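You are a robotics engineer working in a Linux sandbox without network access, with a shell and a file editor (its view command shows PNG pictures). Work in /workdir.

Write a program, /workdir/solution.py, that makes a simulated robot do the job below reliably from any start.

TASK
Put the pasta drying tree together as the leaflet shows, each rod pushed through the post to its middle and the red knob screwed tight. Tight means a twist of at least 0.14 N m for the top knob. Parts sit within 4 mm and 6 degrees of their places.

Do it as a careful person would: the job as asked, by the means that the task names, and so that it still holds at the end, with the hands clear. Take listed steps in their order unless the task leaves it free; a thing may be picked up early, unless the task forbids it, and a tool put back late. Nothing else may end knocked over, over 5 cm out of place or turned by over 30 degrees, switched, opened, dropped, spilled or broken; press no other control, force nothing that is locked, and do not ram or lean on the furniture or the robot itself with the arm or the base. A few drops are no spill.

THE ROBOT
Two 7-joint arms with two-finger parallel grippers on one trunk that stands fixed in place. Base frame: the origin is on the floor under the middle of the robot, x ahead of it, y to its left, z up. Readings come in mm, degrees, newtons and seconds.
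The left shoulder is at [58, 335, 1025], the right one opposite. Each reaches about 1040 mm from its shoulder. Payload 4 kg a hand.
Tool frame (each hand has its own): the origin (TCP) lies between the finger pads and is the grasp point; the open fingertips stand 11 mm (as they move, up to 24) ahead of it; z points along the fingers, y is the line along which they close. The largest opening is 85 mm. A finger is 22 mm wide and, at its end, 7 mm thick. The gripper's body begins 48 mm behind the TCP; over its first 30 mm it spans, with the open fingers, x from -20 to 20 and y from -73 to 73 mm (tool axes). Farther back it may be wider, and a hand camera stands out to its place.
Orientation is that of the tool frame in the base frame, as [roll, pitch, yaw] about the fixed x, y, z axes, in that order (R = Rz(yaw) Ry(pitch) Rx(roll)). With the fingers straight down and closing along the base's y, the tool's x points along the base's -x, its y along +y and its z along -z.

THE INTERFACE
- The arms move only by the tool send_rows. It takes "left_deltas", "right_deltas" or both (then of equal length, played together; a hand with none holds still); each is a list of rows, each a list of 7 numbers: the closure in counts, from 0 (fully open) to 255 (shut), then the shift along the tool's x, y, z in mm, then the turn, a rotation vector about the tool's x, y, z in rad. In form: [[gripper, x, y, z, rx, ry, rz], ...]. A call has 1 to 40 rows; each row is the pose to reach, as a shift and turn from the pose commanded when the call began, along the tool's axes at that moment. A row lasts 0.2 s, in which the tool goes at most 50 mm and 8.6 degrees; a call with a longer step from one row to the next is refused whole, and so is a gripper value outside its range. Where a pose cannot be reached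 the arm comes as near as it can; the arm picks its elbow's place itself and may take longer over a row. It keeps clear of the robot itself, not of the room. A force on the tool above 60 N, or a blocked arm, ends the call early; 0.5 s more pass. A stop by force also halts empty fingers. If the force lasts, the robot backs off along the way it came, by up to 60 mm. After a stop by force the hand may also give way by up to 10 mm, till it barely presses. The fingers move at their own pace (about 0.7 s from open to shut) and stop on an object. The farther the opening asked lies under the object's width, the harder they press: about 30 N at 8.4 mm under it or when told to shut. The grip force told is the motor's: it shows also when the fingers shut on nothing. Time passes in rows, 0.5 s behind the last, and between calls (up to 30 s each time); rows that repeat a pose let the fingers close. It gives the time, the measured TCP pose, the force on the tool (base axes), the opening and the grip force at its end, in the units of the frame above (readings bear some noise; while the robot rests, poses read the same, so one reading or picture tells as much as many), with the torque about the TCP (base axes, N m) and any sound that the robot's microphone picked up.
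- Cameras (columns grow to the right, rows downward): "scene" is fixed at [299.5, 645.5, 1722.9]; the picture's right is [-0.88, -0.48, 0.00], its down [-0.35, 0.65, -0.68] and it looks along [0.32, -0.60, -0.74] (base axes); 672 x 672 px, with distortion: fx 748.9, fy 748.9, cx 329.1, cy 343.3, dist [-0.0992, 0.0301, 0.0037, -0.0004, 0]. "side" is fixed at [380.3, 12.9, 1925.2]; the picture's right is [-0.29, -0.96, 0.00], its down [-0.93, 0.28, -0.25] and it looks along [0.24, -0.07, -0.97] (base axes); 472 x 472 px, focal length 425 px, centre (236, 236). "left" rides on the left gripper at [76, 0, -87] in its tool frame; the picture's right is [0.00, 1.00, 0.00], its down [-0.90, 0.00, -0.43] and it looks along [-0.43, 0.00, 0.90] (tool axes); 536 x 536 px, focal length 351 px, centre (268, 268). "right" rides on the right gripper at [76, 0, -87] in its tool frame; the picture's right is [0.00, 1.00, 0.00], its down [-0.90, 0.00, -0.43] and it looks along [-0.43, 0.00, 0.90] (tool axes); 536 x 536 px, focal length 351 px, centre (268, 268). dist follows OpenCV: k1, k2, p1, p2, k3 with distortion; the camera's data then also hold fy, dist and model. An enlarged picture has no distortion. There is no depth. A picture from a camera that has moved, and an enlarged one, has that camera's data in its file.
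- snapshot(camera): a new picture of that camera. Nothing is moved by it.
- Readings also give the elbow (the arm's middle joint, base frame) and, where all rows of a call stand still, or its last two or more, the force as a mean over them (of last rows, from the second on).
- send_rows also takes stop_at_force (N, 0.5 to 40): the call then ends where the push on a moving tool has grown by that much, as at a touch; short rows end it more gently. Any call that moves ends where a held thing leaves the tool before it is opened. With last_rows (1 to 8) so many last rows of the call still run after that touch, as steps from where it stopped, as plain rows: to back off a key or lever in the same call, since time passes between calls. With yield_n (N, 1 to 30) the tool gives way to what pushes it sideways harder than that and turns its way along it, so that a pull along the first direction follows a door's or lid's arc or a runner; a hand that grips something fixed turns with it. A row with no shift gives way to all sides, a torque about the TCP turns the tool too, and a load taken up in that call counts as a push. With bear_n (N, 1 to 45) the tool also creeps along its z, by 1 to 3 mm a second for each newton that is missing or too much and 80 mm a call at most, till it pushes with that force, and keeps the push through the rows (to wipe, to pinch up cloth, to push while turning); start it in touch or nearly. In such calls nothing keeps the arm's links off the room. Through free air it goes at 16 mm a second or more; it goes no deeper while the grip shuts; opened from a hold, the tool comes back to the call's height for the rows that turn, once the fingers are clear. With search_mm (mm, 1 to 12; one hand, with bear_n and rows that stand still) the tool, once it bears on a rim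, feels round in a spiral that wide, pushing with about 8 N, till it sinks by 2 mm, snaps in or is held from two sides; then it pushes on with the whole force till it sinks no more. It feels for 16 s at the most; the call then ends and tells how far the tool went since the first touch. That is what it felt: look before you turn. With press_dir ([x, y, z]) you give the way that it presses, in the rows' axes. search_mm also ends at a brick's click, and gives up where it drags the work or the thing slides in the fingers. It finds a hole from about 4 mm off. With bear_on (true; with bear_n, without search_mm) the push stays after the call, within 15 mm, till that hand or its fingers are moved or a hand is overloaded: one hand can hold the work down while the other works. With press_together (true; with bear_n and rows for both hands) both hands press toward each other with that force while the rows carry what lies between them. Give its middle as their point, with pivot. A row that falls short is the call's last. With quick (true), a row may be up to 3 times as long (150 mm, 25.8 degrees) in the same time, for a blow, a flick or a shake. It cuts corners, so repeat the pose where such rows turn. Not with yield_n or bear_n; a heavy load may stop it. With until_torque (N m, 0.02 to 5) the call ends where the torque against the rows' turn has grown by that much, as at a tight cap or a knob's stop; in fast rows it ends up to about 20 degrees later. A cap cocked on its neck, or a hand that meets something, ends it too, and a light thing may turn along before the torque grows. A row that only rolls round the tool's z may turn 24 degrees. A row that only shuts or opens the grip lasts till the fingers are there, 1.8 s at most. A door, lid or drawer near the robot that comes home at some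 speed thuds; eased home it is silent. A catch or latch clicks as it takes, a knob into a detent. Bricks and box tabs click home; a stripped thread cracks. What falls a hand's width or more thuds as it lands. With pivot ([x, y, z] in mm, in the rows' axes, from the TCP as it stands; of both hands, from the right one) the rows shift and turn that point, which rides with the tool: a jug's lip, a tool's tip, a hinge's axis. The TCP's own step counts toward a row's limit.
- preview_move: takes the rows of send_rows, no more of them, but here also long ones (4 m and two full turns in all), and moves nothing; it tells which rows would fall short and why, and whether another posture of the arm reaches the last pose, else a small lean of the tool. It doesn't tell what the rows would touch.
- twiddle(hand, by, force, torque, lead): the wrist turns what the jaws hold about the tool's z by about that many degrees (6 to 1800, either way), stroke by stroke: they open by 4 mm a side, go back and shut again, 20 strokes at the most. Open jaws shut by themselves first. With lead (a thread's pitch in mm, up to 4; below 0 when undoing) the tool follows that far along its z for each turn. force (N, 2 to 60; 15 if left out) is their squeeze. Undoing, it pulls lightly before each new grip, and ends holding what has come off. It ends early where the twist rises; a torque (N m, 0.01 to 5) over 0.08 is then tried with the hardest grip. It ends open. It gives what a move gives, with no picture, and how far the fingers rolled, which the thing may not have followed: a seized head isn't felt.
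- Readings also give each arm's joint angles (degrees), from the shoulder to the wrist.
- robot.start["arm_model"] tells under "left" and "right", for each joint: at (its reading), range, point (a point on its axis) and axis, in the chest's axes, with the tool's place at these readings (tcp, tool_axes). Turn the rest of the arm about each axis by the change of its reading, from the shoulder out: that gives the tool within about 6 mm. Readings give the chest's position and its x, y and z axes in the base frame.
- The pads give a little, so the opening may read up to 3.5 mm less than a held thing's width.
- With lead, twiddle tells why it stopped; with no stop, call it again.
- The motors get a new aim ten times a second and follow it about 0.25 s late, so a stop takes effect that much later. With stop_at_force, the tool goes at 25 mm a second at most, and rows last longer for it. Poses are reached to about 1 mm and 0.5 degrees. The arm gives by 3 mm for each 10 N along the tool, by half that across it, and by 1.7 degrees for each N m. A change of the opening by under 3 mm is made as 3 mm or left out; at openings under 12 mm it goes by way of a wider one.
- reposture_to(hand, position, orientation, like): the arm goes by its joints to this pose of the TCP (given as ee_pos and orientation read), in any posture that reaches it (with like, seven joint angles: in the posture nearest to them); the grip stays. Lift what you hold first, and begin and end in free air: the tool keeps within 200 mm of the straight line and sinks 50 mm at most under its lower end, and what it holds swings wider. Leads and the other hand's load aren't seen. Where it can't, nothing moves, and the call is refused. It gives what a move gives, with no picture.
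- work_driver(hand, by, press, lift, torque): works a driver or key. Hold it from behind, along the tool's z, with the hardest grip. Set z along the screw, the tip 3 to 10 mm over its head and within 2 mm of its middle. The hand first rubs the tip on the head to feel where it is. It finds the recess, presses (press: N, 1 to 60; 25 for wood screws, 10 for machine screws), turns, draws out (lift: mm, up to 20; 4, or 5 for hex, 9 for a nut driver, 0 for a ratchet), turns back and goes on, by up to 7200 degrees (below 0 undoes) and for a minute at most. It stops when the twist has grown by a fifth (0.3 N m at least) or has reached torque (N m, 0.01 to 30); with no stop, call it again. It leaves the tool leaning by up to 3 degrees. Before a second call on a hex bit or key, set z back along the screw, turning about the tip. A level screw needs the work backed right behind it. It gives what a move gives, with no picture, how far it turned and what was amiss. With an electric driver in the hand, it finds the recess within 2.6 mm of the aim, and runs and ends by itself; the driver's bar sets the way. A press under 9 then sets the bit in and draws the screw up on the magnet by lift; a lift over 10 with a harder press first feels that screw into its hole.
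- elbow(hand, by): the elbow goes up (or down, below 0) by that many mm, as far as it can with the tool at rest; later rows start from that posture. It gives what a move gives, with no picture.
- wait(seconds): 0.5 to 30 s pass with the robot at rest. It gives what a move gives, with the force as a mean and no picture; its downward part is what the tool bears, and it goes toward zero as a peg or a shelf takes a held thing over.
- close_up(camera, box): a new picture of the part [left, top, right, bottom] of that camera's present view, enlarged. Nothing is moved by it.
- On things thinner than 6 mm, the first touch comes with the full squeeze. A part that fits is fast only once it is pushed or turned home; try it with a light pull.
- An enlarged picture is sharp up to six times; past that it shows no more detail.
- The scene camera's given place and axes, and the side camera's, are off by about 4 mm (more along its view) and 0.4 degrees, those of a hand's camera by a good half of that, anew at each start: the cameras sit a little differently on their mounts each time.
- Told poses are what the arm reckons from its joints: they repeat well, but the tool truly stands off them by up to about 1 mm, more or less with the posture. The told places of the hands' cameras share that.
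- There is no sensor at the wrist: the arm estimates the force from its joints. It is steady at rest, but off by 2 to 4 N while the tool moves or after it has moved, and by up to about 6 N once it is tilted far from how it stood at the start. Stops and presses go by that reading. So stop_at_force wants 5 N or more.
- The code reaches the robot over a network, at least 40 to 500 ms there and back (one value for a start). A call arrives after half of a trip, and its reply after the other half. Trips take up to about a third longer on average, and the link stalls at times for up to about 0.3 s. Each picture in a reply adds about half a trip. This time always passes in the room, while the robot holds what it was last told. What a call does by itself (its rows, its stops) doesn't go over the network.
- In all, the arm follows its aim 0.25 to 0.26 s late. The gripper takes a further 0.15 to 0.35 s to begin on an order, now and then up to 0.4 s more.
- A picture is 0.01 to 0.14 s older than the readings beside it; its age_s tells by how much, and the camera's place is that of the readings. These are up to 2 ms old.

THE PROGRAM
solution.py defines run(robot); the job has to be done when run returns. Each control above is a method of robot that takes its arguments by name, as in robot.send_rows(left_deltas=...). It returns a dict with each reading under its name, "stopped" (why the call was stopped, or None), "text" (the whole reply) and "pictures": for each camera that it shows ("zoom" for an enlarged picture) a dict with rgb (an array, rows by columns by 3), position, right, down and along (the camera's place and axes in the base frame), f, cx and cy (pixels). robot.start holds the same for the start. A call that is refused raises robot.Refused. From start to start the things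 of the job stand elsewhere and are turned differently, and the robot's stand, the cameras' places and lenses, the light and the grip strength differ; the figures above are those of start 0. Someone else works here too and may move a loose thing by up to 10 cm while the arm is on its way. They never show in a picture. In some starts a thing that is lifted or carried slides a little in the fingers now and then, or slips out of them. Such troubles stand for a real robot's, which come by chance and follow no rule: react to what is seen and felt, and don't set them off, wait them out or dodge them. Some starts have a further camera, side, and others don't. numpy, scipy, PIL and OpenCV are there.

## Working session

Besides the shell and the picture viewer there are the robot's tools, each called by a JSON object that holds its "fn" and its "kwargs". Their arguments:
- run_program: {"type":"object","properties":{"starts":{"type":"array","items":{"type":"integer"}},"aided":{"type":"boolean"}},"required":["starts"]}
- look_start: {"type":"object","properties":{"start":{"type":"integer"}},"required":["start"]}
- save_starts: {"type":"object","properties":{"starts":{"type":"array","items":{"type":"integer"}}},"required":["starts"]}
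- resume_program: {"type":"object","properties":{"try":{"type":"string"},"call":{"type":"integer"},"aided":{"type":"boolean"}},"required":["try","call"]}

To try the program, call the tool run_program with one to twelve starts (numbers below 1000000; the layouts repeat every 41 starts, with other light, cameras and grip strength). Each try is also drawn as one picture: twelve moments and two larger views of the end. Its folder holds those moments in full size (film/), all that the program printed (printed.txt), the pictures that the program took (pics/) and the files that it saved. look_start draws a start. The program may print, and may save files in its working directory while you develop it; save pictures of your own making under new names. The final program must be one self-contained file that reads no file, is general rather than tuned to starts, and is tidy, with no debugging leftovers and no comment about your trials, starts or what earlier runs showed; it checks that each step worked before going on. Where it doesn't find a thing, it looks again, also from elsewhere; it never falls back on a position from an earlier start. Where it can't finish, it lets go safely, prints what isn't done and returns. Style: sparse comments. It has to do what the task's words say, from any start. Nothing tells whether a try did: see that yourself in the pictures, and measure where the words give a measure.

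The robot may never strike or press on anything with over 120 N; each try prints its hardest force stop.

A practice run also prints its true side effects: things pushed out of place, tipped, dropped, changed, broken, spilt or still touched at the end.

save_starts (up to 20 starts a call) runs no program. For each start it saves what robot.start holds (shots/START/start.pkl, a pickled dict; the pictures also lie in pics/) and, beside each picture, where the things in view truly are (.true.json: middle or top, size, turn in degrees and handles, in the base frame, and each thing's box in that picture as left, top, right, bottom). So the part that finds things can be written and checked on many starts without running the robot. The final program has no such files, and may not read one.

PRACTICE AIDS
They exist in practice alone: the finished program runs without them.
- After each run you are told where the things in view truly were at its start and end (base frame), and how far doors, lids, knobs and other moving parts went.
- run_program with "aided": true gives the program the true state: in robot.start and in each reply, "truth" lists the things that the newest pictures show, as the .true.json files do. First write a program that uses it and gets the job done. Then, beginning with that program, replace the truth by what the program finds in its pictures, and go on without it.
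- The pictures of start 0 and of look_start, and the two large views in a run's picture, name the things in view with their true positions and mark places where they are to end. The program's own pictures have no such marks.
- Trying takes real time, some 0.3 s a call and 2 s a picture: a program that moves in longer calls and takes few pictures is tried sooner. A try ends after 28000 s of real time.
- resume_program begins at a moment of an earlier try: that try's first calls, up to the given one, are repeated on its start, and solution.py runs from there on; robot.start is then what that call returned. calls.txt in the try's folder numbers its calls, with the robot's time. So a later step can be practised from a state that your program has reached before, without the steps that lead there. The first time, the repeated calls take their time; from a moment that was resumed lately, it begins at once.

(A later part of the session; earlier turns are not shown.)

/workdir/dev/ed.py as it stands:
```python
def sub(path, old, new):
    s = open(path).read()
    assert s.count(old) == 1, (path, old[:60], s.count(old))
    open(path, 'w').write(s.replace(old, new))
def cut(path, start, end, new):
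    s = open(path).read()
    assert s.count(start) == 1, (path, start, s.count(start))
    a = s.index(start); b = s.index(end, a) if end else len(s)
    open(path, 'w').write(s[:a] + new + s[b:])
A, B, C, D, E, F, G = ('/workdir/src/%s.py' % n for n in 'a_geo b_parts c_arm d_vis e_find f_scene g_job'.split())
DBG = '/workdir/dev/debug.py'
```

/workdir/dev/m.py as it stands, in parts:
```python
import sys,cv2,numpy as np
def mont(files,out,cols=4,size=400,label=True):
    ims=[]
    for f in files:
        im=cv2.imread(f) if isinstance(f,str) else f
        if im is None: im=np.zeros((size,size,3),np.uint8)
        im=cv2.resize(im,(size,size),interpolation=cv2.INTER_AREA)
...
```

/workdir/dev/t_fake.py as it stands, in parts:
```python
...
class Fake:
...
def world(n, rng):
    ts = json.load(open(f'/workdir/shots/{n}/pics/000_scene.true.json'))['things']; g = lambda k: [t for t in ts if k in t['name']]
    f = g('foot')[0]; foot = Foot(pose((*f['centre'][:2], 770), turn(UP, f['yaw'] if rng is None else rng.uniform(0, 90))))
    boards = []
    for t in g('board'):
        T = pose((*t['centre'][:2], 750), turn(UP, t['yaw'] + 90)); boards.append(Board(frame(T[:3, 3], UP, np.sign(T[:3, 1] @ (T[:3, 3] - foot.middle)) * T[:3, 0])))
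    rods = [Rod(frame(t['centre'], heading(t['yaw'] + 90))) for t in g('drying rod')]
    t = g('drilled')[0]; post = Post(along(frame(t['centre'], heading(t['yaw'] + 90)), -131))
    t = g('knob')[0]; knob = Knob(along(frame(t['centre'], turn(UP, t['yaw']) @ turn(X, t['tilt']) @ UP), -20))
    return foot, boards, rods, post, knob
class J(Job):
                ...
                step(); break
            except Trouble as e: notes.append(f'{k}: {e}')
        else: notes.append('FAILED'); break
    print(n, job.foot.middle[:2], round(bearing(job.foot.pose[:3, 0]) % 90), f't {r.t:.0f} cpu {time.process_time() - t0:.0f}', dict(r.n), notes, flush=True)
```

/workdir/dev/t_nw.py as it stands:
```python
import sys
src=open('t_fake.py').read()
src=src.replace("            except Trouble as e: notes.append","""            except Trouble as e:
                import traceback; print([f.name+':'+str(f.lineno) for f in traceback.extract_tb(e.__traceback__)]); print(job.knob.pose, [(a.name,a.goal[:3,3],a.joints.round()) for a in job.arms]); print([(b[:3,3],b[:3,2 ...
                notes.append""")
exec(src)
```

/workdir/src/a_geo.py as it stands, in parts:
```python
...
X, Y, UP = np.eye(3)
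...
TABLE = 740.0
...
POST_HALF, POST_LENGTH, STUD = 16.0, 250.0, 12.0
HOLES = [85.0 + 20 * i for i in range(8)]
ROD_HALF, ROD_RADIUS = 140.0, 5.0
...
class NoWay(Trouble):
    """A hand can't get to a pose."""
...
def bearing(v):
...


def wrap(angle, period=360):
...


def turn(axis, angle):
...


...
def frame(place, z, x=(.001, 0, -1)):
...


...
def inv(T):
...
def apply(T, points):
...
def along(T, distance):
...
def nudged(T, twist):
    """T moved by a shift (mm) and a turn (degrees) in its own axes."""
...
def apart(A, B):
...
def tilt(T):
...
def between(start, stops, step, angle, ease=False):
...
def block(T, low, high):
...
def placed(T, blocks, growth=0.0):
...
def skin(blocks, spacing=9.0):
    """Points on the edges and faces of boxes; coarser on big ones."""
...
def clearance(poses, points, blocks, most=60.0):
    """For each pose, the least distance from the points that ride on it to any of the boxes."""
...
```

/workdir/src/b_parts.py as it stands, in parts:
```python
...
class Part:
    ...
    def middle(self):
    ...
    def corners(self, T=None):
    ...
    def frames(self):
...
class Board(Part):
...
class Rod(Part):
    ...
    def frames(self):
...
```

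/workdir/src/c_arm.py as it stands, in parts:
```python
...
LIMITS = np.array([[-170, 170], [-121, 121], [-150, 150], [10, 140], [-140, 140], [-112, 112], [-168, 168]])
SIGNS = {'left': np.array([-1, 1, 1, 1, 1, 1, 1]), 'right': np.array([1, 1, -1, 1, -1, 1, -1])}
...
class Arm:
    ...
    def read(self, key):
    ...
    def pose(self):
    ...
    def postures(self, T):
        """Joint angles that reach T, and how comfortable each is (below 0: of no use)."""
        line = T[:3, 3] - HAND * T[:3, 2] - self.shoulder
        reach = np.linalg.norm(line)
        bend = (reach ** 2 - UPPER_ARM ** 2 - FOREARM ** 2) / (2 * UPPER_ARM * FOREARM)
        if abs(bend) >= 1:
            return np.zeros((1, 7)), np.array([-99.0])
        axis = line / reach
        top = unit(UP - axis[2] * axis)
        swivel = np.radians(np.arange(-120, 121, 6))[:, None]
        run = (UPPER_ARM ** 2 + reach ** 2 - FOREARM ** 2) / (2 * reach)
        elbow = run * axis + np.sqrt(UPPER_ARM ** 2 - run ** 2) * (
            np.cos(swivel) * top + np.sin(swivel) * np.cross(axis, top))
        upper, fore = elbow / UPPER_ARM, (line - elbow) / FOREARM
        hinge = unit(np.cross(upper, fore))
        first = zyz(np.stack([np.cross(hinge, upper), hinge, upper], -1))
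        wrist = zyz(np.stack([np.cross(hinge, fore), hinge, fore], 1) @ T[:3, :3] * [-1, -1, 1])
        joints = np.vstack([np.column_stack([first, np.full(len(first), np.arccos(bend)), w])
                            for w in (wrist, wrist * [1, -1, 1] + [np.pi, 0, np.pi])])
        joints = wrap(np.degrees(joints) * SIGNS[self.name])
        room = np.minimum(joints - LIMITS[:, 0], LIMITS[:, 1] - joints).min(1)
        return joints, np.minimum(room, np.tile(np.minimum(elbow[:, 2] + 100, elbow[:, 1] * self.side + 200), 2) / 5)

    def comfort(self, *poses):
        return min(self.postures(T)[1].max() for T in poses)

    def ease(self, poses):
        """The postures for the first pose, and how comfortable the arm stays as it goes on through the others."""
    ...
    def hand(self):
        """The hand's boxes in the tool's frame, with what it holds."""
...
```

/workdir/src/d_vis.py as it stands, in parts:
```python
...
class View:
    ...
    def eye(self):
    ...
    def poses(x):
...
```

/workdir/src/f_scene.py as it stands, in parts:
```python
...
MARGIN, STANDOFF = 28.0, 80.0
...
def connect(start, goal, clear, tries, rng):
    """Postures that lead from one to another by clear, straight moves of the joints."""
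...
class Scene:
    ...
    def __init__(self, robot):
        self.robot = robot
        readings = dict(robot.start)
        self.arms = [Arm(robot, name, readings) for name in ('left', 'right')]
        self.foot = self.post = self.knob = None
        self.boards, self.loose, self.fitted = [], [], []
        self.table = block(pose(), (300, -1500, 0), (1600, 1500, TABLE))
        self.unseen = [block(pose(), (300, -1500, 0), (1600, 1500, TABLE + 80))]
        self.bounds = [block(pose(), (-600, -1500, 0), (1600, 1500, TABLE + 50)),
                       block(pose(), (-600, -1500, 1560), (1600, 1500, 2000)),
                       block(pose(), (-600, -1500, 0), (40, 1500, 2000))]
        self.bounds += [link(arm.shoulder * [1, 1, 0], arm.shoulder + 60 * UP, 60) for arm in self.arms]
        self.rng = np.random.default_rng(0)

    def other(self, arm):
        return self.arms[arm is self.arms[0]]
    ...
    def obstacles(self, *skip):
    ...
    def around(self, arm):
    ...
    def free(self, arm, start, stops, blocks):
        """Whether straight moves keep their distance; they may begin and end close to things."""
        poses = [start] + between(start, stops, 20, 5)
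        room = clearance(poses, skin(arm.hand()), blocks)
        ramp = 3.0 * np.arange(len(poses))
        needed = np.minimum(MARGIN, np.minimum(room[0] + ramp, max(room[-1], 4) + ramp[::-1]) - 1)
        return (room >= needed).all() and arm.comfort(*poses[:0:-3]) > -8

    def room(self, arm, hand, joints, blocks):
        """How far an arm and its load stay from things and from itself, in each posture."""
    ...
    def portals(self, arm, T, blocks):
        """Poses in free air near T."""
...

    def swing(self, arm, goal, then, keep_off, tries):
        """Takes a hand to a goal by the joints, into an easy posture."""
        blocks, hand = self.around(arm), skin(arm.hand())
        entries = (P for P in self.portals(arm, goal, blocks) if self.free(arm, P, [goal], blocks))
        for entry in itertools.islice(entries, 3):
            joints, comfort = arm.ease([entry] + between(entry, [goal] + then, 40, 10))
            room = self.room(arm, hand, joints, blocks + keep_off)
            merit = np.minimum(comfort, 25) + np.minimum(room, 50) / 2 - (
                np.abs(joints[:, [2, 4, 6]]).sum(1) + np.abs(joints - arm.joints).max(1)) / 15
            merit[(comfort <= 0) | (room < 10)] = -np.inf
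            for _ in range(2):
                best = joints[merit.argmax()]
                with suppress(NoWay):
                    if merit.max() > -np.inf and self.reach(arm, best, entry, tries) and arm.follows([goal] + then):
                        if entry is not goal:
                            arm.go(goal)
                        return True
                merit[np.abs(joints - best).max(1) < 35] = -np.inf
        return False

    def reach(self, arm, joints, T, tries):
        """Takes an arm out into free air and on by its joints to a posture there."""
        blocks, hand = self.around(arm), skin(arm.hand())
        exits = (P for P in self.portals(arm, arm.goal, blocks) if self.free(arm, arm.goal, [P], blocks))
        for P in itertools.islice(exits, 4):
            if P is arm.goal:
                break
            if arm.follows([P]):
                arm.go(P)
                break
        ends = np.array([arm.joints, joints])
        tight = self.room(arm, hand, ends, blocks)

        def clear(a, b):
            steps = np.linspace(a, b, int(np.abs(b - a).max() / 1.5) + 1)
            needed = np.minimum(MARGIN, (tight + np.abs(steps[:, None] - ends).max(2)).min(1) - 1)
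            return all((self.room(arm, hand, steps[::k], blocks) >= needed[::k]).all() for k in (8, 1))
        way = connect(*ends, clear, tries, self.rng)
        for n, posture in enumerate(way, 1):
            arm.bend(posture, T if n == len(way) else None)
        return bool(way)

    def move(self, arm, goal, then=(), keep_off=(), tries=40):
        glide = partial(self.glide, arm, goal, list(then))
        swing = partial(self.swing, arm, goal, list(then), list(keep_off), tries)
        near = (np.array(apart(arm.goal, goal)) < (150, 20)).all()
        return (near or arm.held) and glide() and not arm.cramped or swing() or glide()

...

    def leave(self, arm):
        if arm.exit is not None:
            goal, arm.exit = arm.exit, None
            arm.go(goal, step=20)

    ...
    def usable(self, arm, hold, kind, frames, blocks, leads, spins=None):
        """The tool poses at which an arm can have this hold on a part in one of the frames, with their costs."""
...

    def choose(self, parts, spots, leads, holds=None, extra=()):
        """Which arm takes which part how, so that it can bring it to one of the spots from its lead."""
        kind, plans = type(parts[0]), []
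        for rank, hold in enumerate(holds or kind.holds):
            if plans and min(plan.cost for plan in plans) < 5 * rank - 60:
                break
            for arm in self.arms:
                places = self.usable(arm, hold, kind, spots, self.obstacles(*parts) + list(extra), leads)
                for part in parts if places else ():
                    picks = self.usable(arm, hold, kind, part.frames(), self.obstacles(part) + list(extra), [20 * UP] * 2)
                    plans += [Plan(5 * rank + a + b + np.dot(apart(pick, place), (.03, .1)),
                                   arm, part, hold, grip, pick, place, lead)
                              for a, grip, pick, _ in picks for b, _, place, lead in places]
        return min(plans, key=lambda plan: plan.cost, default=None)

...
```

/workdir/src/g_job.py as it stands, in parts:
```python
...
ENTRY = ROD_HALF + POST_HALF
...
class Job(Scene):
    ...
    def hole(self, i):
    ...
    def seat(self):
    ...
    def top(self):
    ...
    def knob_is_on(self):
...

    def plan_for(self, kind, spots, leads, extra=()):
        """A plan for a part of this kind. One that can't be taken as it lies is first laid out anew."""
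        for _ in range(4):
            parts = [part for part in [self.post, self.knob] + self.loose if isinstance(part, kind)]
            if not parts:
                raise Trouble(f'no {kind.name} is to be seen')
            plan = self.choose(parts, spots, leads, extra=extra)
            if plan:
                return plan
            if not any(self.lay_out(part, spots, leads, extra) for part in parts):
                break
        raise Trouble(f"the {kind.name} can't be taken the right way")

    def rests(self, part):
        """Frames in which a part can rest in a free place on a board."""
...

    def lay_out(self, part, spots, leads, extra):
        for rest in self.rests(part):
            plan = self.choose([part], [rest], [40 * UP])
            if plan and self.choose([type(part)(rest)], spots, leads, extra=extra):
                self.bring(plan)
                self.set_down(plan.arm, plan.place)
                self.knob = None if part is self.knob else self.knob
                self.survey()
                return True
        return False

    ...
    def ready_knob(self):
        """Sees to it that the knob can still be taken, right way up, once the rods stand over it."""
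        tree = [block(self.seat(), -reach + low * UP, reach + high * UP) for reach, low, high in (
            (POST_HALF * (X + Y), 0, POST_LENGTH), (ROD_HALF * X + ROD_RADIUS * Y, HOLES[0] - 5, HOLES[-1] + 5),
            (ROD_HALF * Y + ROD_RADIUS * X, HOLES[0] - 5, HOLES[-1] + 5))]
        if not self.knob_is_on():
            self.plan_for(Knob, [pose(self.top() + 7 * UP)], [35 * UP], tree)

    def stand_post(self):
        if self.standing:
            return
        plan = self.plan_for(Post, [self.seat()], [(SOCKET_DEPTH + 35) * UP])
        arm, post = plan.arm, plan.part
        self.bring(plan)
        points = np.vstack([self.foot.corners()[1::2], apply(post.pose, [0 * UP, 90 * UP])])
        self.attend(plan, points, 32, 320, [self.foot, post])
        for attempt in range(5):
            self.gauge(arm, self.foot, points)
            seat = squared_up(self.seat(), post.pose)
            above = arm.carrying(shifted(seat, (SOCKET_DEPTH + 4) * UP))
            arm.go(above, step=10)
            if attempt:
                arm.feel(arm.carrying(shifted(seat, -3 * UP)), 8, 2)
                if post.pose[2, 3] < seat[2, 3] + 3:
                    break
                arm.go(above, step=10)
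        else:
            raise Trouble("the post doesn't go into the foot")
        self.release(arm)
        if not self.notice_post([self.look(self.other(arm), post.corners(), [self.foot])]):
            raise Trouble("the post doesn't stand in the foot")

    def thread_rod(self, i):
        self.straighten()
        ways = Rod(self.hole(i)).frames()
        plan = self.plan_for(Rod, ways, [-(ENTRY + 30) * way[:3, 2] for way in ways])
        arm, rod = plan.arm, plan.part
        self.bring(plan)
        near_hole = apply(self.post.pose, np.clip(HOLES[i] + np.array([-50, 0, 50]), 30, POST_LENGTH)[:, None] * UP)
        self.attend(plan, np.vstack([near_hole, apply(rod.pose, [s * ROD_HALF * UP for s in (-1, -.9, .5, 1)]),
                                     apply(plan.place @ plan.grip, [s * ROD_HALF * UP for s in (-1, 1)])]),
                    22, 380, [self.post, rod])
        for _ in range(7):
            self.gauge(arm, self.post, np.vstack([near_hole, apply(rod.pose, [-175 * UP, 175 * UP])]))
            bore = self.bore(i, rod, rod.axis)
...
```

```bash
cd /workdir/dev && cat > t_rk.py <<'E'
from off import *
import pickle
exec(open('t_fake.py').read().split('import off')[0].split('"""',2)[2])
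for n in range(20):
    r = Fake(n); job = J(r); W = world(n, None)
    job.foot, job.boards, job.loose, job.post, job.knob = W
    behind = max([job.foot.middle[0] + 200] + [board.corners()[:, 0].max() + 20 for board in job.boards])
    job.unseen=[block(pose(job.foot.middle * Y), (behind, -330, 0), (behind + 300, 330, TABLE + 290))]
    tree = [block(job.seat(), -reach + low * UP, reach + high * UP) for reach, low, high in (
            (POST_HALF * (X + Y), 0, POST_LENGTH), (ROD_HALF * X + ROD_RADIUS * Y, HOLES[0] - 5, HOLES[-1] + 5),
            (ROD_HALF * Y + ROD_RADIUS * X, HOLES[0] - 5, HOLES[-1] + 5))]
    out=[]
    for g in (0,10,18,28):
        p=job.choose([job.knob],[pose(job.top() + 7 * UP)], [35 * UP],extra=placed(np.eye(4),tree[1:],g)+tree[:1])
        out.append(p and (round(p.cost),p.arm.name[0],p.hold.pitch))
    print(n,np.round(apply(inv(job.foot.pose),job.knob.middle)),round(tilt(job.knob.pose)),out,flush=True)
E
python3 t_rk.py
```

```text
0 [-167. -115.    2.] 0 [(-64, 'r', 55), (-64, 'r', 55), (-64, 'r', 55), (-59, 'r', 55)]
1 [ 126. -141.   -8.] 0 [(-60, 'r', 55), (-60, 'r', 55), (-60, 'r', 55), (-59, 'r', 55)]
2 [  27. -190.    2.] 0 [(-64, 'r', 55), (-64, 'r', 55), (-59, 'r', 55), (-57, 'r', 45)]
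3 [226. -29.   2.] 0 [(-64, 'r', 55), (-64, 'r', 55), (-64, 'r', 55), (-63, 'r', 55)]
4 [ 55. 180.   2.] 0 [(-65, 'r', 55), (-65, 'r', 55), (-64, 'r', 55), (-55, 'r', 45)]
5 [139. 164.   2.] 0 [(-64, 'r', 55), (-64, 'r', 55), (-64, 'r', 55), (-63, 'r', 55)]
6 [-129. -122.    2.] 0 [(-65, 'r', 55), (-65, 'r', 55), (-65, 'r', 55), (-63, 'r', 55)]
7 [115. -77. -12.] 87 [(29, 'r', 175), None, None, None]
8 [141.  62.  -8.] 0 [(-61, 'r', 55), (-53, 'r', 45), (-28, 'r', 55), None]
9 [-112. -161.    2.] 0 [(-64, 'r', 55), (-64, 'r', 55), (-64, 'r', 55), (-63, 'r', 55)]
10 [-143. -151.    2.] 0 [(-63, 'r', 55), (-63, 'r', 55), (-63, 'r', 55), (-61, 'r', 55)]
11 [ -15. -133.  -12.] 73 [None, None, None, None]
12 [128. 121.   2.] 0 [(-65, 'r', 55), (-65, 'r', 55), (-65, 'r', 55), (-64, 'r', 55)]
13 [182. -21.  -8.] 0 [(-63, 'r', 55), (-58, 'r', 55), (-58, 'r', 45), (-55, 'r', 45)]
14 [198. -25.  -8.] 0 [(-59, 'r', 55), (-59, 'r', 55), (-59, 'r', 55), (-55, 'r', 45)]
15 [109.  68. -12.] 180 [None, None, None, None]
16 [-186.   14.    2.] 0 [(-64, 'r', 55), (-63, 'r', 55), (-55, 'r', 55), (-51, 'r', 45)]
17 [-104.  219.    2.] 0 [(-63, 'r', 55), (-63, 'r', 55), (-63, 'r', 55), (-62, 'r', 55)]
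18 [209. -16.   2.] 0 [(-64, 'r', 55), (-64, 'r', 55), (-64, 'r', 55), (-62, 'r', 55)]
19 [-179.  -75.    2.] 0 [(-64, 'r', 55), (-64, 'r', 55), (-64, 'r', 55), (-62, 'r', 55)]
```

```bash
cd /workdir/dev && python3 - <<'E'
from ed import *
sub(F,"""        self.rng = np.random.default_rng(0)
""","""        self.rng = np.random.default_rng(0)
        self.tries, self.margin = 40, MARGIN
""")
sub(F,"needed = np.minimum(MARGIN, np.minimum(room[0] + ramp,","needed = np.minimum(self.margin, np.minimum(room[0] + ramp,")
sub(F,"def swing(self, arm, goal, then, keep_off, tries):","def swing(self, arm, goal, then, keep_off):")
sub(F,"self.reach(arm, best, entry, tries)","self.reach(arm, best, entry)")
sub(F,"def reach(self, arm, joints, T, tries):","def reach(self, arm, joints, T):")
sub(F,"way = connect(*ends, clear, tries, self.rng)","way = connect(*ends, clear, self.tries, self.rng)")
cut(F,"    def move(self, arm, goal, then=()","    def leave(self, arm):",'''    def move(self, arm, goal, then=(), keep_off=(), tries=200, margin=MARGIN):
        self.tries, self.margin = tries, margin
        glide = partial(self.glide, arm, goal, list(then))
        swing = partial(self.swing, arm, goal, list(then), list(keep_off))
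        near = (np.array(apart(arm.goal, goal)) < (150, 20)).all()
        return (near or arm.held) and glide() and not arm.cramped or swing() or glide()

    def travel(self, arm, goal, *then, keep_off=()):
        """Takes a hand to a goal, in a posture from which it can go on through the further poses."""
        other, move = self.other(arm), partial(self.move, arm, goal, then, keep_off)
        if move(tries=40):
            return
        if not other.held and other.exit is None and apart(other.goal, other.rest)[0] > 5:
            self.move(other, other.rest)
        if not (move() or move(margin=MARGIN / 2)):
            arm.barred.append(goal)
            raise NoWay(f'the {arm.name} hand finds no way')

''')
sub(G,"[35 * UP], tree)","[35 * UP], placed(pose(), tree, 18))")
sub(G,"""(POST_HALF * (X + Y), 0, POST_LENGTH), (ROD""","""(POST_HALF * (X + Y), 0, HOLES[-1]), (ROD""")
E
python3 t_nw.py 1 11; python3 t_nw.py 0 7 8 11 15; sed -n '/^grasp call 326/,/^place_knob/p' ../runs/026_start0/log.txt | cut -c1-200
```

```text
['<module>:77', 'fit_knob:514', 'place_knob:410', 'bring:272', 'grasp:248', 'travel:169']
[[   0.28   -0.29    0.91  750.71]
 [   0.09    0.96    0.28 -167.59]
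 [  -0.96   -0.      0.29  751.15]
 [   0.      0.      0.      1.  ]] [('left', array([ 470.,  470., 1090.]), array([-38.,   1.,  -0., 108., -35.,  53.,  69.])), ('right', array([ 497.56, -266.46,  984.91]), array([-35.,  50.,   0., 122.,  98., -92.,  -7.]))]
[(array([ 769.58, -161.79,  850.11]), array([ 0.03,  0.01, -1.  ]))]
['<module>:77', 'fit_knob:514', 'place_knob:410', 'bring:272', 'grasp:248', 'travel:169']
[[   0.28   -0.29    0.91  750.71]
 [   0.09    0.96    0.28 -167.59]
 [  -0.96   -0.      0.29  751.15]
 [   0.      0.      0.      1.  ]] [('left', array([ 470.,  470., 1090.]), array([-115.,   20., -100.,  108.,    1.,   45.,   35.])), ('right', array([ 520.13, -536.03, 1069.14]), array([-89.,  48., -77.,  83.,   1.,  66.,  75.]))]
[(array([ 769.58, -161.79,  850.11]), array([ 0.03,  0.01, -1.  ])), (array([ 769.58, -161.79,  850.11]), array([ 0.03,  0.01, -1.  ]))]
['<module>:77', 'fit_knob:514', 'place_knob:410', 'bring:272', 'grasp:248', 'travel:169']
[[   0.28   -0.29    0.91  750.71]
 [   0.09    0.96    0.28 -167.59]
 [  -0.96   -0.      0.29  751.15]
 [   0.      0.      0.      1.  ]] [('left', array([ 470.,  470., 1090.]), array([-115.,   20., -100.,  108.,    1.,   45.,   35.])), ('right', array([ 520.13, -536.03, 1069.14]), array([-89.,  48., -77.,  83.,   1.,  66.,  75.]))]
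[(array([ 769.58, -161.79,  850.11]), array([ 0.03,  0.01, -1.  ])), (array([ 769.58, -161.79,  850.11]), array([ 0.03,  0.01, -1.  ])), (array([ 769.58, -161.79,  850.11]), array([ 0.03,  0.01, -1.  ]))]
11 [ 652. -100.] 18 t 596 cpu 14 {'bend': 104, 'preview': 63, 'nomove': 11, 'rows': 113, 'short': 0} ['11: the right hand finds no way', '11: the right hand finds no way', '11: the right hand finds no way', 'FAILED']
7 [719.  58.] 56 t 716 cpu 11 {'bend': 112, 'preview': 73, 'nomove': 3, 'rows': 190, 'short': 0} []
8 [664. -14.] 1 t 722 cpu 15 {'bend': 120, 'preview': 67, 'nomove': 5, 'rows': 163, 'short': 0} []
11 [ 652. -100.] 69 t 759 cpu 11 {'bend': 116, 'preview': 84, 'nomove': 1, 'rows': 192, 'short': 0} []
15 [654. -17.] 86 t 799 cpu 16 {'bend': 130, 'preview': 71, 'nomove': 5, 'rows': 172, 'short': 0} []
grasp call 326 t=588.8 cpu 1.2 [[100]] [ 0.2 -0.3  0. ] gap 35.6
  glide right False call 327 cpu 0.4
  reach right False call 327 cpu 0.2
  reach right False call 327 cpu 0.2
  reach right False call 327 cpu 0.2
  reach right False call 327 cpu 0.2
  reach right False call 327 cpu 0.2
  reach right False call 327 cpu 0.2
  swing right False call 327 cpu 1.3
  glide right False call 327 cpu 0.4
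  328 repo l [469.4, 470.6, 1090.4] F [1.4, -2.1, -0.9] M [0.5, 0.12, 0.18] 28.4 [-38   0   1 108 -35  54  70]  dq 65 dt 5.7 miss 1
  glide right False call 329 cpu 0.4
  330 repo r [511.3, -214.2, 1166.3] F [-1.3, -1.8, 0.8] M [0.16, 0.12, -0.31] 35.6 [117 -48  82  86   7  69  71]  dq 42 dt 3.7 miss 2
  331 repo r [158.7, -173.1, 1023.3] F [0.5, -0.7, -0.1] M [0.23, 0.23, -0.06] 35.6 [ 85 -18  47 125 -10  73  66]  dq 40 dt 2.7 miss 3
  332 repo r [673.9, -72.7, 1071.3] F [-1.2, 0.4, 1.3] M [-0.37, 0.15, -0.2] 35.6 [  9  38   1  57 -34  73  74]  dq 76 dt 4.4 miss 1
  334 repo l [631.9, 230.4, 1022.6] F [0.0, 0.7, 0.2] M [0.29, 0.36, -0.01] 28.4 [  2  16 -11 119 -44  -9  48]  dq 63 dt 4.2 miss 1
  335 repo l [508.2, -21.4, 1040.1] F [3.1, -0.9, -0.4] M [0.56, 0.39, 0.0] 28.4 [ 44  31 -22 130 -52 -73  24]  dq 64 dt 3.9 miss 2
watch call 336 t=614.6 cpu 0.1 left wanted -15 got -15/26 q [ 44  31 -22 130 -52 -73  24]
gauge call 338 t=614.6 cpu 0.3 [[84, 0], [74, 74]] base [ 0.6 -0.9 -0.4] held [-0.4 -0.5  0.8] grip [ 0.3 -0.5  0.1 -0.  -0.3  0. ] basetilt 0.3
gauge call 341 t=616.8 cpu 0.3 [[84, 0], [75, 88]] base [ 0.5 -0.9 -0.4] held [-0.2 -1.1  0.5] grip [ 0.6 -0.8 -0.2 -0.1 -1.1  0.1] basetilt 0.3
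  343 send r [673.2, -73.7, 1038.0] F [0.2, 0.1, 3.2] M [-0.3, 0.17, 0.05] 35.6 [  8  40   0  61 -35  69  77] stopped in row 12 (right hand): the force on the tool changed by as much as was asked; the
knob_gap call 346 t=624.6 cpu 0.1 [[100]] 6.7598884730467885 [([675.0, -66.0, 1024.0], 163.0), ([675.0, -66.0, 877.0], 179.0)]
place_knob call 346 t=624.6 cpu 5.1 
```

```bash
cd /workdir/dev && cat > t_nw2.py <<'E'
import sys
src=open('t_fake.py').read()
src=src.replace("            except Trouble as e: notes.append","""            except Trouble as e:
                arm=job.arms[1]; goal=arm.barred[-1]; blocks=job.around(arm); hand=skin(arm.hand()); job.margin=14
                print(goal, 'room', clearance([goal],hand,blocks), arm.comfort(goal))
                for P in job.portals(arm,goal,blocks):
                    poses=[P]+between(P,[goal],20,5)
                    j,c=arm.ease([P]+between(P,[goal,along(goal,80)],40,10))
                    print(P[:3,3]-goal[:3,3], job.free(arm,P,[goal],blocks), clearance(poses,hand,blocks).round(), c.max(), job.room(arm,hand,j,blocks)[c>0])
                sys.exit()
                notes.append""")
exec(src)
E
python3 t_nw2.py 1 11
```

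```text
[[   0.96    0.29    0.03  769.58]
 [   0.29   -0.96    0.01 -161.79]
 [   0.03    0.     -1.    850.11]
 [   0.      0.      0.      1.  ]] room [17.41] 1.9640774509520043
[-110. -130.  130.] False [34. 22.  9. -4. -2. -5. -1.  0. -4. -0. 13. 17.] 1.9640774509520043 [33.61 33.61 33.61 33.61 33.61 33.61 33.61 33.61 33.61 33.61 33.61 33.61 33.61 33.61 33.61 33.61 33.61 33.61 33.61 33.61 33.61 33.61 33.61 33.61 33.61 33.61 33.61 33.61
 33.61 33.61 33.61 33.61 33.61]
[-220. -130.    0.] False [58. 39. 19.  0. -1. -2.  1. -1. -4. -2. -2. -2.  7. 17.] 1.9640774509520043 [40.6 40.6 40.6 40.6 40.6 40.6 40.6 40.6 40.6 40.6 40.6 40.6 40.6 40.6 40.6 40.6 40.6 40.6 40.6 40.6 40.6 40.6 40.6 40.6 40.6]
[-220. -130.   50.] False [58. 40. 22.  4. -4. -1.  7.  0. -3. -3. -3. -4. -1.  8. 17.] 1.9640774509520043 [57.88 57.88 57.88 57.88 57.88 57.88 57.88 57.88 57.88 57.88 57.88 57.88 57.88 57.88 57.88 57.88 57.88 57.88 57.88 57.88 57.88 57.88 57.88 57.88 57.88]
[-110.    0.  260.] False [60. 60. 48. 31. 25. 20. 14. 15.  9. 14. 20. 13.  6. 12. 18. 17.] 0.21380367767591224 [60. 60. 60. 60. 60.]
[-220. -130.  130.] False [60. 60. 60. 60. 54. 45. 33. 16. -0. -2. -3. -3. -2. -3.  9. 17.] 1.9640774509520043 [60. 60. 60. 60. 60. 60. 60. 60. 60. 60. 60. 60. 60. 60. 60. 60. 60. 60. 60. 60. 60. 60. 60. 60. 60.]
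[-110. -130.  260.] False [60. 60. 60. 60. 50. 33. 17.  1.  4. 13. 13. 19. 17.  1.  8. 17. 17.] 1.964077450952118 [60. 60. 60. 60. 60. 60. 60. 60. 60. 60. 60. 60. 60. 60. 60. 60. 60. 60. 60. 60.]
[-220.    0.  260.] False [ 60.  60.  60.  53.  42.  30.  19.   7.   1.  -3.  -3.  -6. -10.  -3.   5.  -3.   3.  14.  17.] 1.9640774509520043 [60. 60. 60. 60. 60. 60. 60. 60. 60. 60. 60. 60. 60. 60. 60. 60. 60. 60. 60. 60.]
[-220. -130.  260.] False [60. 60. 60. 60. 60. 60. 60. 48. 35. 22.  9. -2. -3. -2. -1.  7. -3.  0. 13. 17.] 1.9640774509520043 [60. 60. 60. 60. 60. 60. 60. 60. 60. 60. 60. 60. 60. 60. 60. 60. 60. 60. 60. 60. 60. 60. 60. 60.]
```

```bash
cd /workdir/dev && python3 - <<'E'
from ed import *
cut(G,"        tree = [block(self.seat(), -reach","    def stand_post",'''        half = ROD_HALF / np.sqrt(2) + 15
        crown = block(nudged(self.seat(), (0, 0, 0, 0, 0, 45)), (-half, -half, HOLES[0] - 20), (half, half, POST_LENGTH))
        if not self.knob_is_on():
            self.plan_for(Knob, [pose(self.top() + 7 * UP)], [35 * UP], [crown])

''')
s=open('t_rk.py').read()
s=s.replace("extra=placed(np.eye(4),tree[1:],g)+tree[:1]","extra=[block(nudged(job.seat(), (0, 0, 0, 0, 0, 45)), (-99-g, -99-g, HOLES[0] - 20), (99+g, 99+g, POST_LENGTH-10))]").replace("(0,10,18,28)","(0,10,15)")
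open('t_rk.py','w').write(s)
E
python3 t_rk.py
```

```text
0 [-167. -115.    2.] 0 [(-64, 'r', 55), (-64, 'r', 55), (-64, 'r', 55)]
1 [ 126. -141.   -8.] 0 [(-60, 'r', 55), (-60, 'r', 55), (-60, 'r', 55)]
2 [  27. -190.    2.] 0 [(-64, 'r', 55), (-64, 'r', 55), (-64, 'r', 55)]
3 [226. -29.   2.] 0 [(-64, 'r', 55), (-64, 'r', 55), (-64, 'r', 55)]
4 [ 55. 180.   2.] 0 [(-65, 'r', 55), (-65, 'r', 55), (-65, 'r', 55)]
5 [139. 164.   2.] 0 [(-64, 'r', 55), (-64, 'r', 55), (-64, 'r', 55)]
6 [-129. -122.    2.] 0 [(-65, 'r', 55), (-65, 'r', 55), (-65, 'r', 55)]
7 [115. -77. -12.] 87 [None, None, None]
8 [141.  62.  -8.] 0 [(-61, 'r', 55), (-51, 'r', 45), (-44, 'r', 35)]
9 [-112. -161.    2.] 0 [(-64, 'r', 55), (-64, 'r', 55), (-64, 'r', 55)]
10 [-143. -151.    2.] 0 [(-63, 'r', 55), (-63, 'r', 55), (-63, 'r', 55)]
11 [ -15. -133.  -12.] 73 [None, None, None]
12 [128. 121.   2.] 0 [(-65, 'r', 55), (-65, 'r', 55), (-65, 'r', 55)]
13 [182. -21.  -8.] 0 [(-63, 'r', 55), (-59, 'r', 55), (-56, 'r', 55)]
14 [198. -25.  -8.] 0 [(-59, 'r', 55), (-59, 'r', 55), (-59, 'r', 55)]
15 [109.  68. -12.] 180 [None, None, None]
16 [-186.   14.    2.] 0 [(-64, 'r', 55), (-61, 'r', 55), (-57, 'r', 55)]
17 [-104.  219.    2.] 0 [(-63, 'r', 55), (-63, 'r', 55), (-63, 'r', 55)]
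18 [209. -16.   2.] 0 [(-64, 'r', 55), (-64, 'r', 55), (-64, 'r', 55)]
19 [-179.  -75.    2.] 0 [(-64, 'r', 55), (-64, 'r', 55), (-64, 'r', 55)]
```

```bash
cd /workdir/dev && python3 - <<'E'
from ed import *
sub(G,"""        crown = block(nudged(self.seat(), (0, 0, 0, 0, 0, 45)), (-half, -half, HOLES[0] - 20), (half, half, POST_LENGTH))
""","""        diagonal = nudged(self.seat(), (0, 0, 0, 0, 0, 45))
        crown = block(diagonal, (-half, -half, HOLES[0] - 20), (half, half, HOLES[-1] + 10))
""")
cut(C,"        joints = np.vstack([np.column_stack([first,","    def comfort",'''        twins = [(angles, angles * [1, -1, 1] + [np.pi, 0, np.pi]) for angles in (first, wrist)]
        joints = np.vstack([np.column_stack([a, np.full(len(a), np.arccos(bend)), b])
                            for a, b in itertools.product(*twins)])
        joints = wrap(np.degrees(joints) * SIGNS[self.name])
        room = np.minimum(joints - LIMITS[:, 0], LIMITS[:, 1] - joints).min(1)
        return joints, np.minimum(room, np.tile(np.minimum(elbow[:, 2] + 100, elbow[:, 1] * self.side + 200), 4) / 5)

''')
E
(timeout 560 python3 t_fake.py 1 $(seq 0 19) > f1.txt 2>&1 &) ; timeout 560 python3 t_fake.py 3 $(seq 0 19) > f3.txt 2>&1; sleep 10; cut -c1-200 f1.txt f3.txt
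```

```text
0 [676. -66.] 80 t 688 cpu 15 {'bend': 115, 'preview': 64, 'nomove': 4, 'rows': 161, 'short': 0} []
1 [735. -43.] 30 t 691 cpu 11 {'bend': 106, 'preview': 66, 'nomove': 1, 'rows': 179, 'short': 0} []
2 [731. -10.] 81 t 675 cpu 12 {'bend': 107, 'preview': 78, 'nomove': 3, 'rows': 179, 'short': 0} []
3 [711.  64.] 23 t 718 cpu 10 {'bend': 119, 'preview': 67, 'nomove': 3, 'rows': 178, 'short': 0} []
4 [ 787. -152.] 88 t 757 cpu 17 {'bend': 125, 'preview': 76, 'nomove': 7, 'rows': 172, 'short': 0} []
5 [689. -41.] 70 t 677 cpu 11 {'bend': 111, 'preview': 69, 'nomove': 2, 'rows': 178, 'short': 0} []
   short left ['stand_post:281', 'bring:275', 'travel:163', 'move:62', 'move:158', 'glide:107', 'go:163'] [ -34.  111. -103.  118.  163.   51.  -57.] [686.  83. 940.] [ 0.8  -0.59 -0.15]
6 [693. -59.] 51 t 689 cpu 9 {'bend': 116, 'preview': 65, 'nomove': 1, 'rows': 180, 'short': 1} []
7 [719.  58.] 69 t 781 cpu 15 {'bend': 130, 'preview': 79, 'nomove': 4, 'rows': 192, 'short': 0} []
8 [664. -14.] 15 t 691 cpu 12 {'bend': 116, 'preview': 62, 'nomove': 1, 'rows': 172, 'short': 0} []
9 [698. -95.] 75 t 675 cpu 11 {'bend': 107, 'preview': 66, 'nomove': 2, 'rows': 181, 'short': 0} []
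10 [714.  -6.] 14 t 699 cpu 11 {'bend': 113, 'preview': 62, 'nomove': 2, 'rows': 176, 'short': 0} []
11 [ 652. -100.] 18 t 761 cpu 13 {'bend': 121, 'preview': 78, 'nomove': 1, 'rows': 190, 'short': 0} []
12 [735. -51.] 57 t 691 cpu 13 {'bend': 113, 'preview': 79, 'nomove': 3, 'rows': 179, 'short': 0} []
13 [688.  61.] 26 t 706 cpu 12 {'bend': 119, 'preview': 64, 'nomove': 1, 'rows': 179, 'short': 0} []
14 [667.  67.] 24 t 712 cpu 14 {'bend': 117, 'preview': 64, 'nomove': 3, 'rows': 169, 'short': 0} []
15 [654. -17.] 34 t 785 cpu 18 {'bend': 141, 'preview': 88, 'nomove': 2, 'rows': 191, 'short': 0} []
16 [700.  48.] 82 t 692 cpu 13 {'bend': 106, 'preview': 62, 'nomove': 2, 'rows': 175, 'short': 0} []
17 [ 729. -111.] 59 t 683 cpu 12 {'bend': 108, 'preview': 70, 'nomove': 1, 'rows': 181, 'short': 0} []
18 [686.  57.] 54 t 687 cpu 13 {'bend': 118, 'preview': 63, 'nomove': 2, 'rows': 174, 'short': 0} []
19 [ 650. -146.] 44 t 685 cpu 12 {'bend': 111, 'preview': 73, 'nomove': 1, 'rows': 180, 'short': 0} []
0 [676. -66.] 81 t 699 cpu 14 {'bend': 120, 'preview': 65, 'nomove': 4, 'rows': 161, 'short': 0} []
1 [735. -43.] 1 t 686 cpu 12 {'bend': 106, 'preview': 64, 'nomove': 2, 'rows': 179, 'short': 0} []
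2 [731. -10.] 32 t 664 cpu 10 {'bend': 102, 'preview': 64, 'nomove': 1, 'rows': 177, 'short': 0} []
3 [711.  64.] 9 t 704 cpu 9 {'bend': 114, 'preview': 65, 'nomove': 2, 'rows': 179, 'short': 0} []
4 [ 787. -152.] 60 t 709 cpu 15 {'bend': 114, 'preview': 78, 'nomove': 5, 'rows': 177, 'short': 0} []
5 [689. -41.] 64 t 681 cpu 11 {'bend': 118, 'preview': 69, 'nomove': 2, 'rows': 178, 'short': 0} []
6 [693. -59.] 52 t 704 cpu 10 {'bend': 119, 'preview': 66, 'nomove': 2, 'rows': 180, 'short': 0} []
7 [719.  58.] 88 t 770 cpu 15 {'bend': 132, 'preview': 76, 'nomove': 4, 'rows': 188, 'short': 0} []
8 [664. -14.] 86 t 719 cpu 16 {'bend': 122, 'preview': 65, 'nomove': 4, 'rows': 164, 'short': 0} []
9 [698. -95.] 26 t 682 cpu 10 {'bend': 108, 'preview': 64, 'nomove': 1, 'rows': 177, 'short': 0} []
10 [714.  -6.] 53 t 697 cpu 11 {'bend': 117, 'preview': 66, 'nomove': 2, 'rows': 176, 'short': 0} []
11 [ 652. -100.] 87 t 767 cpu 15 {'bend': 129, 'preview': 70, 'nomove': 3, 'rows': 180, 'short': 0} []
12 [735. -51.] 89 t 728 cpu 14 {'bend': 117, 'preview': 65, 'nomove': 3, 'rows': 168, 'short': 0} []
13 [688.  61.] 63 t 703 cpu 12 {'bend': 116, 'preview': 65, 'nomove': 2, 'rows': 180, 'short': 0} []
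14 [667.  67.] 37 t 515 cpu 13 {'bend': 97, 'preview': 54, 'nomove': 1, 'rows': 103, 'short': 0} ["10: the rod can't be taken the right way", "10: the rod can't be taken the right way", "10: the rod c
15 [654. -17.] 66 t 764 cpu 18 {'bend': 123, 'preview': 72, 'nomove': 2, 'rows': 192, 'short': 0} []
16 [700.  48.] 11 t 724 cpu 15 {'bend': 116, 'preview': 65, 'nomove': 3, 'rows': 176, 'short': 0} []
17 [ 729. -111.] 37 t 660 cpu 11 {'bend': 102, 'preview': 63, 'nomove': 1, 'rows': 177, 'short': 0} []
18 [686.  57.] 67 t 711 cpu 14 {'bend': 115, 'preview': 65, 'nomove': 2, 'rows': 180, 'short': 0} []
19 [ 650. -146.] 42 t 681 cpu 11 {'bend': 112, 'preview': 70, 'nomove': 1, 'rows': 177, 'short': 0} []
```

```bash
cd /workdir/dev && cat > t_nw3.py <<'E'
import sys
src=open('t_fake.py').read()
src=src.replace("            except Trouble as e: notes.append","""            except Trouble as e:
                print(e,[r.middle for r in job.loose],[b.middle for b in job.boards]); i=len(job.fitted)
                ways = Rod(job.hole(i)).frames(); leads=[-(ENTRY + 30) * way[:3, 2] for way in ways]; print(ways[0][:3,2])
                for hold in Rod.holds[:8]:
                    for arm in job.arms:
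                        pl=job.usable(arm,hold,Rod,ways,job.obstacles(*job.loose),leads)
                        pk=job.usable(arm,hold,Rod,job.loose[0].frames(),job.obstacles(*job.loose),[20*UP]*2)
                        print(hold,arm.name,[round(p[0]) for p in pl],[round(p[0]) for p in pk])
                for rest in job.rests(job.loose[0]):
                    print(rest[:3,3], job.choose([job.loose[0]], [rest], [40 * UP]) is not None, job.choose([Rod(rest)], ways, leads) is not None)
                sys.exit()
                notes.append""")
exec(src)
E
python3 t_nw3.py 3 14
```

```text
the rod can't be taken the right way [array([ 677., -383.,  769.])] [array([ 674., -278.,  750.])]
[ 0.61 -0.8   0.  ]
Hold(height=-45, pitch=-50, sink=12, rise=0) left [-30, -27, -11, -16, 9] []
Hold(height=-45, pitch=-50, sink=12, rise=0) right [] [-4]
Hold(height=-45, pitch=-38, sink=12, rise=0) left [-37, -27, -17, -16, 4] []
Hold(height=-45, pitch=-38, sink=12, rise=0) right [] [-16]
Hold(height=-65, pitch=-50, sink=12, rise=0) left [-30, -27, -10, -16] []
Hold(height=-65, pitch=-50, sink=12, rise=0) right [] []
Hold(height=-65, pitch=-38, sink=12, rise=0) left [-36, -27, -15, -16, 6] []
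Hold(height=-65, pitch=-38, sink=12, rise=0) right [] []
Hold(height=-45, pitch=-24, sink=12, rise=0) left [-37, -27, -26, -15, -5] []
Hold(height=-45, pitch=-24, sink=12, rise=0) right [] [-30]
Hold(height=-72, pitch=-24, sink=12, rise=0) left [-37, -27, -23, -16, -2] []
Hold(height=-72, pitch=-24, sink=12, rise=0) right [] []
Hold(height=-100, pitch=-50, sink=12, rise=0) left [-28, -27, -9, -16] []
Hold(height=-100, pitch=-50, sink=12, rise=0) right [] []
Hold(height=-100, pitch=-38, sink=12, rise=0) left [-34, -27, -13, -16, 9] []
Hold(height=-100, pitch=-38, sink=12, rise=0) right [] []
[ 670.68 -183.06  755.  ] True False
[ 671.21 -198.05  755.  ] True False
```

```bash
cd /workdir/dev && python3 - <<'E'
from ed import *
sub(G,'''    def plan_for(self, kind, spots, leads, extra=()):
        """A plan for a part of this kind. One that can't be taken as it lies is first laid out anew."""''','''    def plan_for(self, kind, spots, leads, extra=(), side=0):
        """A plan for a part of this kind, best from one side. One that can't be taken as it lies is laid out anew."""''')
sub(G,"""            plan = self.choose(parts, spots, leads, extra=extra)
            if plan:
""","""            handy = [part for part in parts if side * (part.middle - self.foot.middle)[1] > 0]
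            plan = handy and self.choose(handy, spots, leads, extra) or self.choose(parts, spots, leads, extra)
            if plan:
""")
sub(G,"""        plan = self.plan_for(Rod, ways, [-(ENTRY + 30) * way[:3, 2] for way in ways])
""","""        side = np.sign(wrap(bearing(self.foot.middle) - bearing(ways[0][:3, 2]), 180))
        plan = self.plan_for(Rod, ways, [-(ENTRY + 30) * way[:3, 2] for way in ways], side=side)
""")
sub(G,"spots, leads, extra=extra):\n                self.bring","spots, leads, extra):\n                self.bring")
sub(F,"def choose(self, parts, spots, leads, holds=None, extra=()):","def choose(self, parts, spots, leads, extra=()):")
sub(F,"enumerate(holds or kind.holds)","enumerate(kind.holds)")
s=open('t_fake.py').read()
s=s.replace("    rods = [Rod(frame(t['centre']","""    if len(boards) < 2:
        far = [t for t in g('drying rod') if np.linalg.norm(np.array(t['centre']) - boards[0].middle) > 250]
        T = pose((*np.mean([t['centre'] for t in far], 0)[:2], 750), turn(UP, far[0]['yaw'] + 90)); T = frame(T[:3, 3], UP, np.sign(T[:3, 1] @ (T[:3, 3] - foot.middle)) * T[:3, 0])
        boards.append(Board(nudged(T, (0, -37.5, 0, 0, 0, 0))))
    rods = [Rod(frame(t['centre']""")
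open('t_fake.py','w').write(s)
E
grep -n "holds=" ../src/*.py; timeout 280 python3 t_fake.py 3 14 1 2 3 5 9 10 12 | cut -c1-200 > f3.txt & 
mkdir -p /tmp/nf && cp -r ../src /tmp/nf/ && sed -i 's/for a, b in itertools.product(\*twins)\])/for a, b in itertools.product(twins[0][:1], twins[1])])/; s/+ 200), 4) \/ 5/+ 200), 2) \/ 5/' /tmp/nf/src/c_arm.py && sed 's#/workdir/src#/tmp/nf/src#' off.py > /tmp/nf/off.py && cp t_fake.py m.py /tmp/nf/ && (cd /tmp/nf && timeout 280 python3 t_fake.py 3 14 1 2 3 5 9 10 12 | cut -c1-200); wait; cat f3.txt
```

```text
14 [667.  67.] 37 t 694 cpu 10 {'bend': 110, 'preview': 65, 'nomove': 1, 'rows': 181, 'short': 0} []
1 [735. -43.] 1 t 641 cpu 9 {'bend': 92, 'preview': 63, 'nomove': 1, 'rows': 180, 'short': 0} []
2 [731. -10.] 32 t 629 cpu 8 {'bend': 89, 'preview': 64, 'nomove': 1, 'rows': 177, 'short': 0} []
3 [711.  64.] 9 t 685 cpu 9 {'bend': 107, 'preview': 65, 'nomove': 2, 'rows': 179, 'short': 0} []
5 [689. -41.] 64 t 656 cpu 10 {'bend': 101, 'preview': 64, 'nomove': 2, 'rows': 175, 'short': 0} []
9 [698. -95.] 26 t 678 cpu 9 {'bend': 104, 'preview': 64, 'nomove': 1, 'rows': 176, 'short': 0} []
10 [714.  -6.] 53 t 678 cpu 10 {'bend': 110, 'preview': 66, 'nomove': 2, 'rows': 176, 'short': 0} []
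12 [735. -51.] 89 t 681 cpu 10 {'bend': 104, 'preview': 63, 'nomove': 2, 'rows': 178, 'short': 0} []
14 [667.  67.] 37 t 711 cpu 10 {'bend': 123, 'preview': 65, 'nomove': 1, 'rows': 182, 'short': 0} []
1 [735. -43.] 1 t 672 cpu 11 {'bend': 104, 'preview': 63, 'nomove': 1, 'rows': 181, 'short': 0} []
2 [731. -10.] 32 t 665 cpu 10 {'bend': 102, 'preview': 67, 'nomove': 1, 'rows': 177, 'short': 0} []
3 [711.  64.] 9 t 704 cpu 10 {'bend': 111, 'preview': 65, 'nomove': 2, 'rows': 179, 'short': 0} []
5 [689. -41.] 64 t 687 cpu 12 {'bend': 118, 'preview': 69, 'nomove': 2, 'rows': 177, 'short': 0} []
9 [698. -95.] 26 t 682 cpu 10 {'bend': 108, 'preview': 64, 'nomove': 1, 'rows': 177, 'short': 0} []
10 [714.  -6.] 53 t 697 cpu 11 {'bend': 117, 'preview': 66, 'nomove': 2, 'rows': 176, 'short': 0} []
12 [735. -51.] 89 t 717 cpu 13 {'bend': 116, 'preview': 63, 'nomove': 2, 'rows': 181, 'short': 0} []
```

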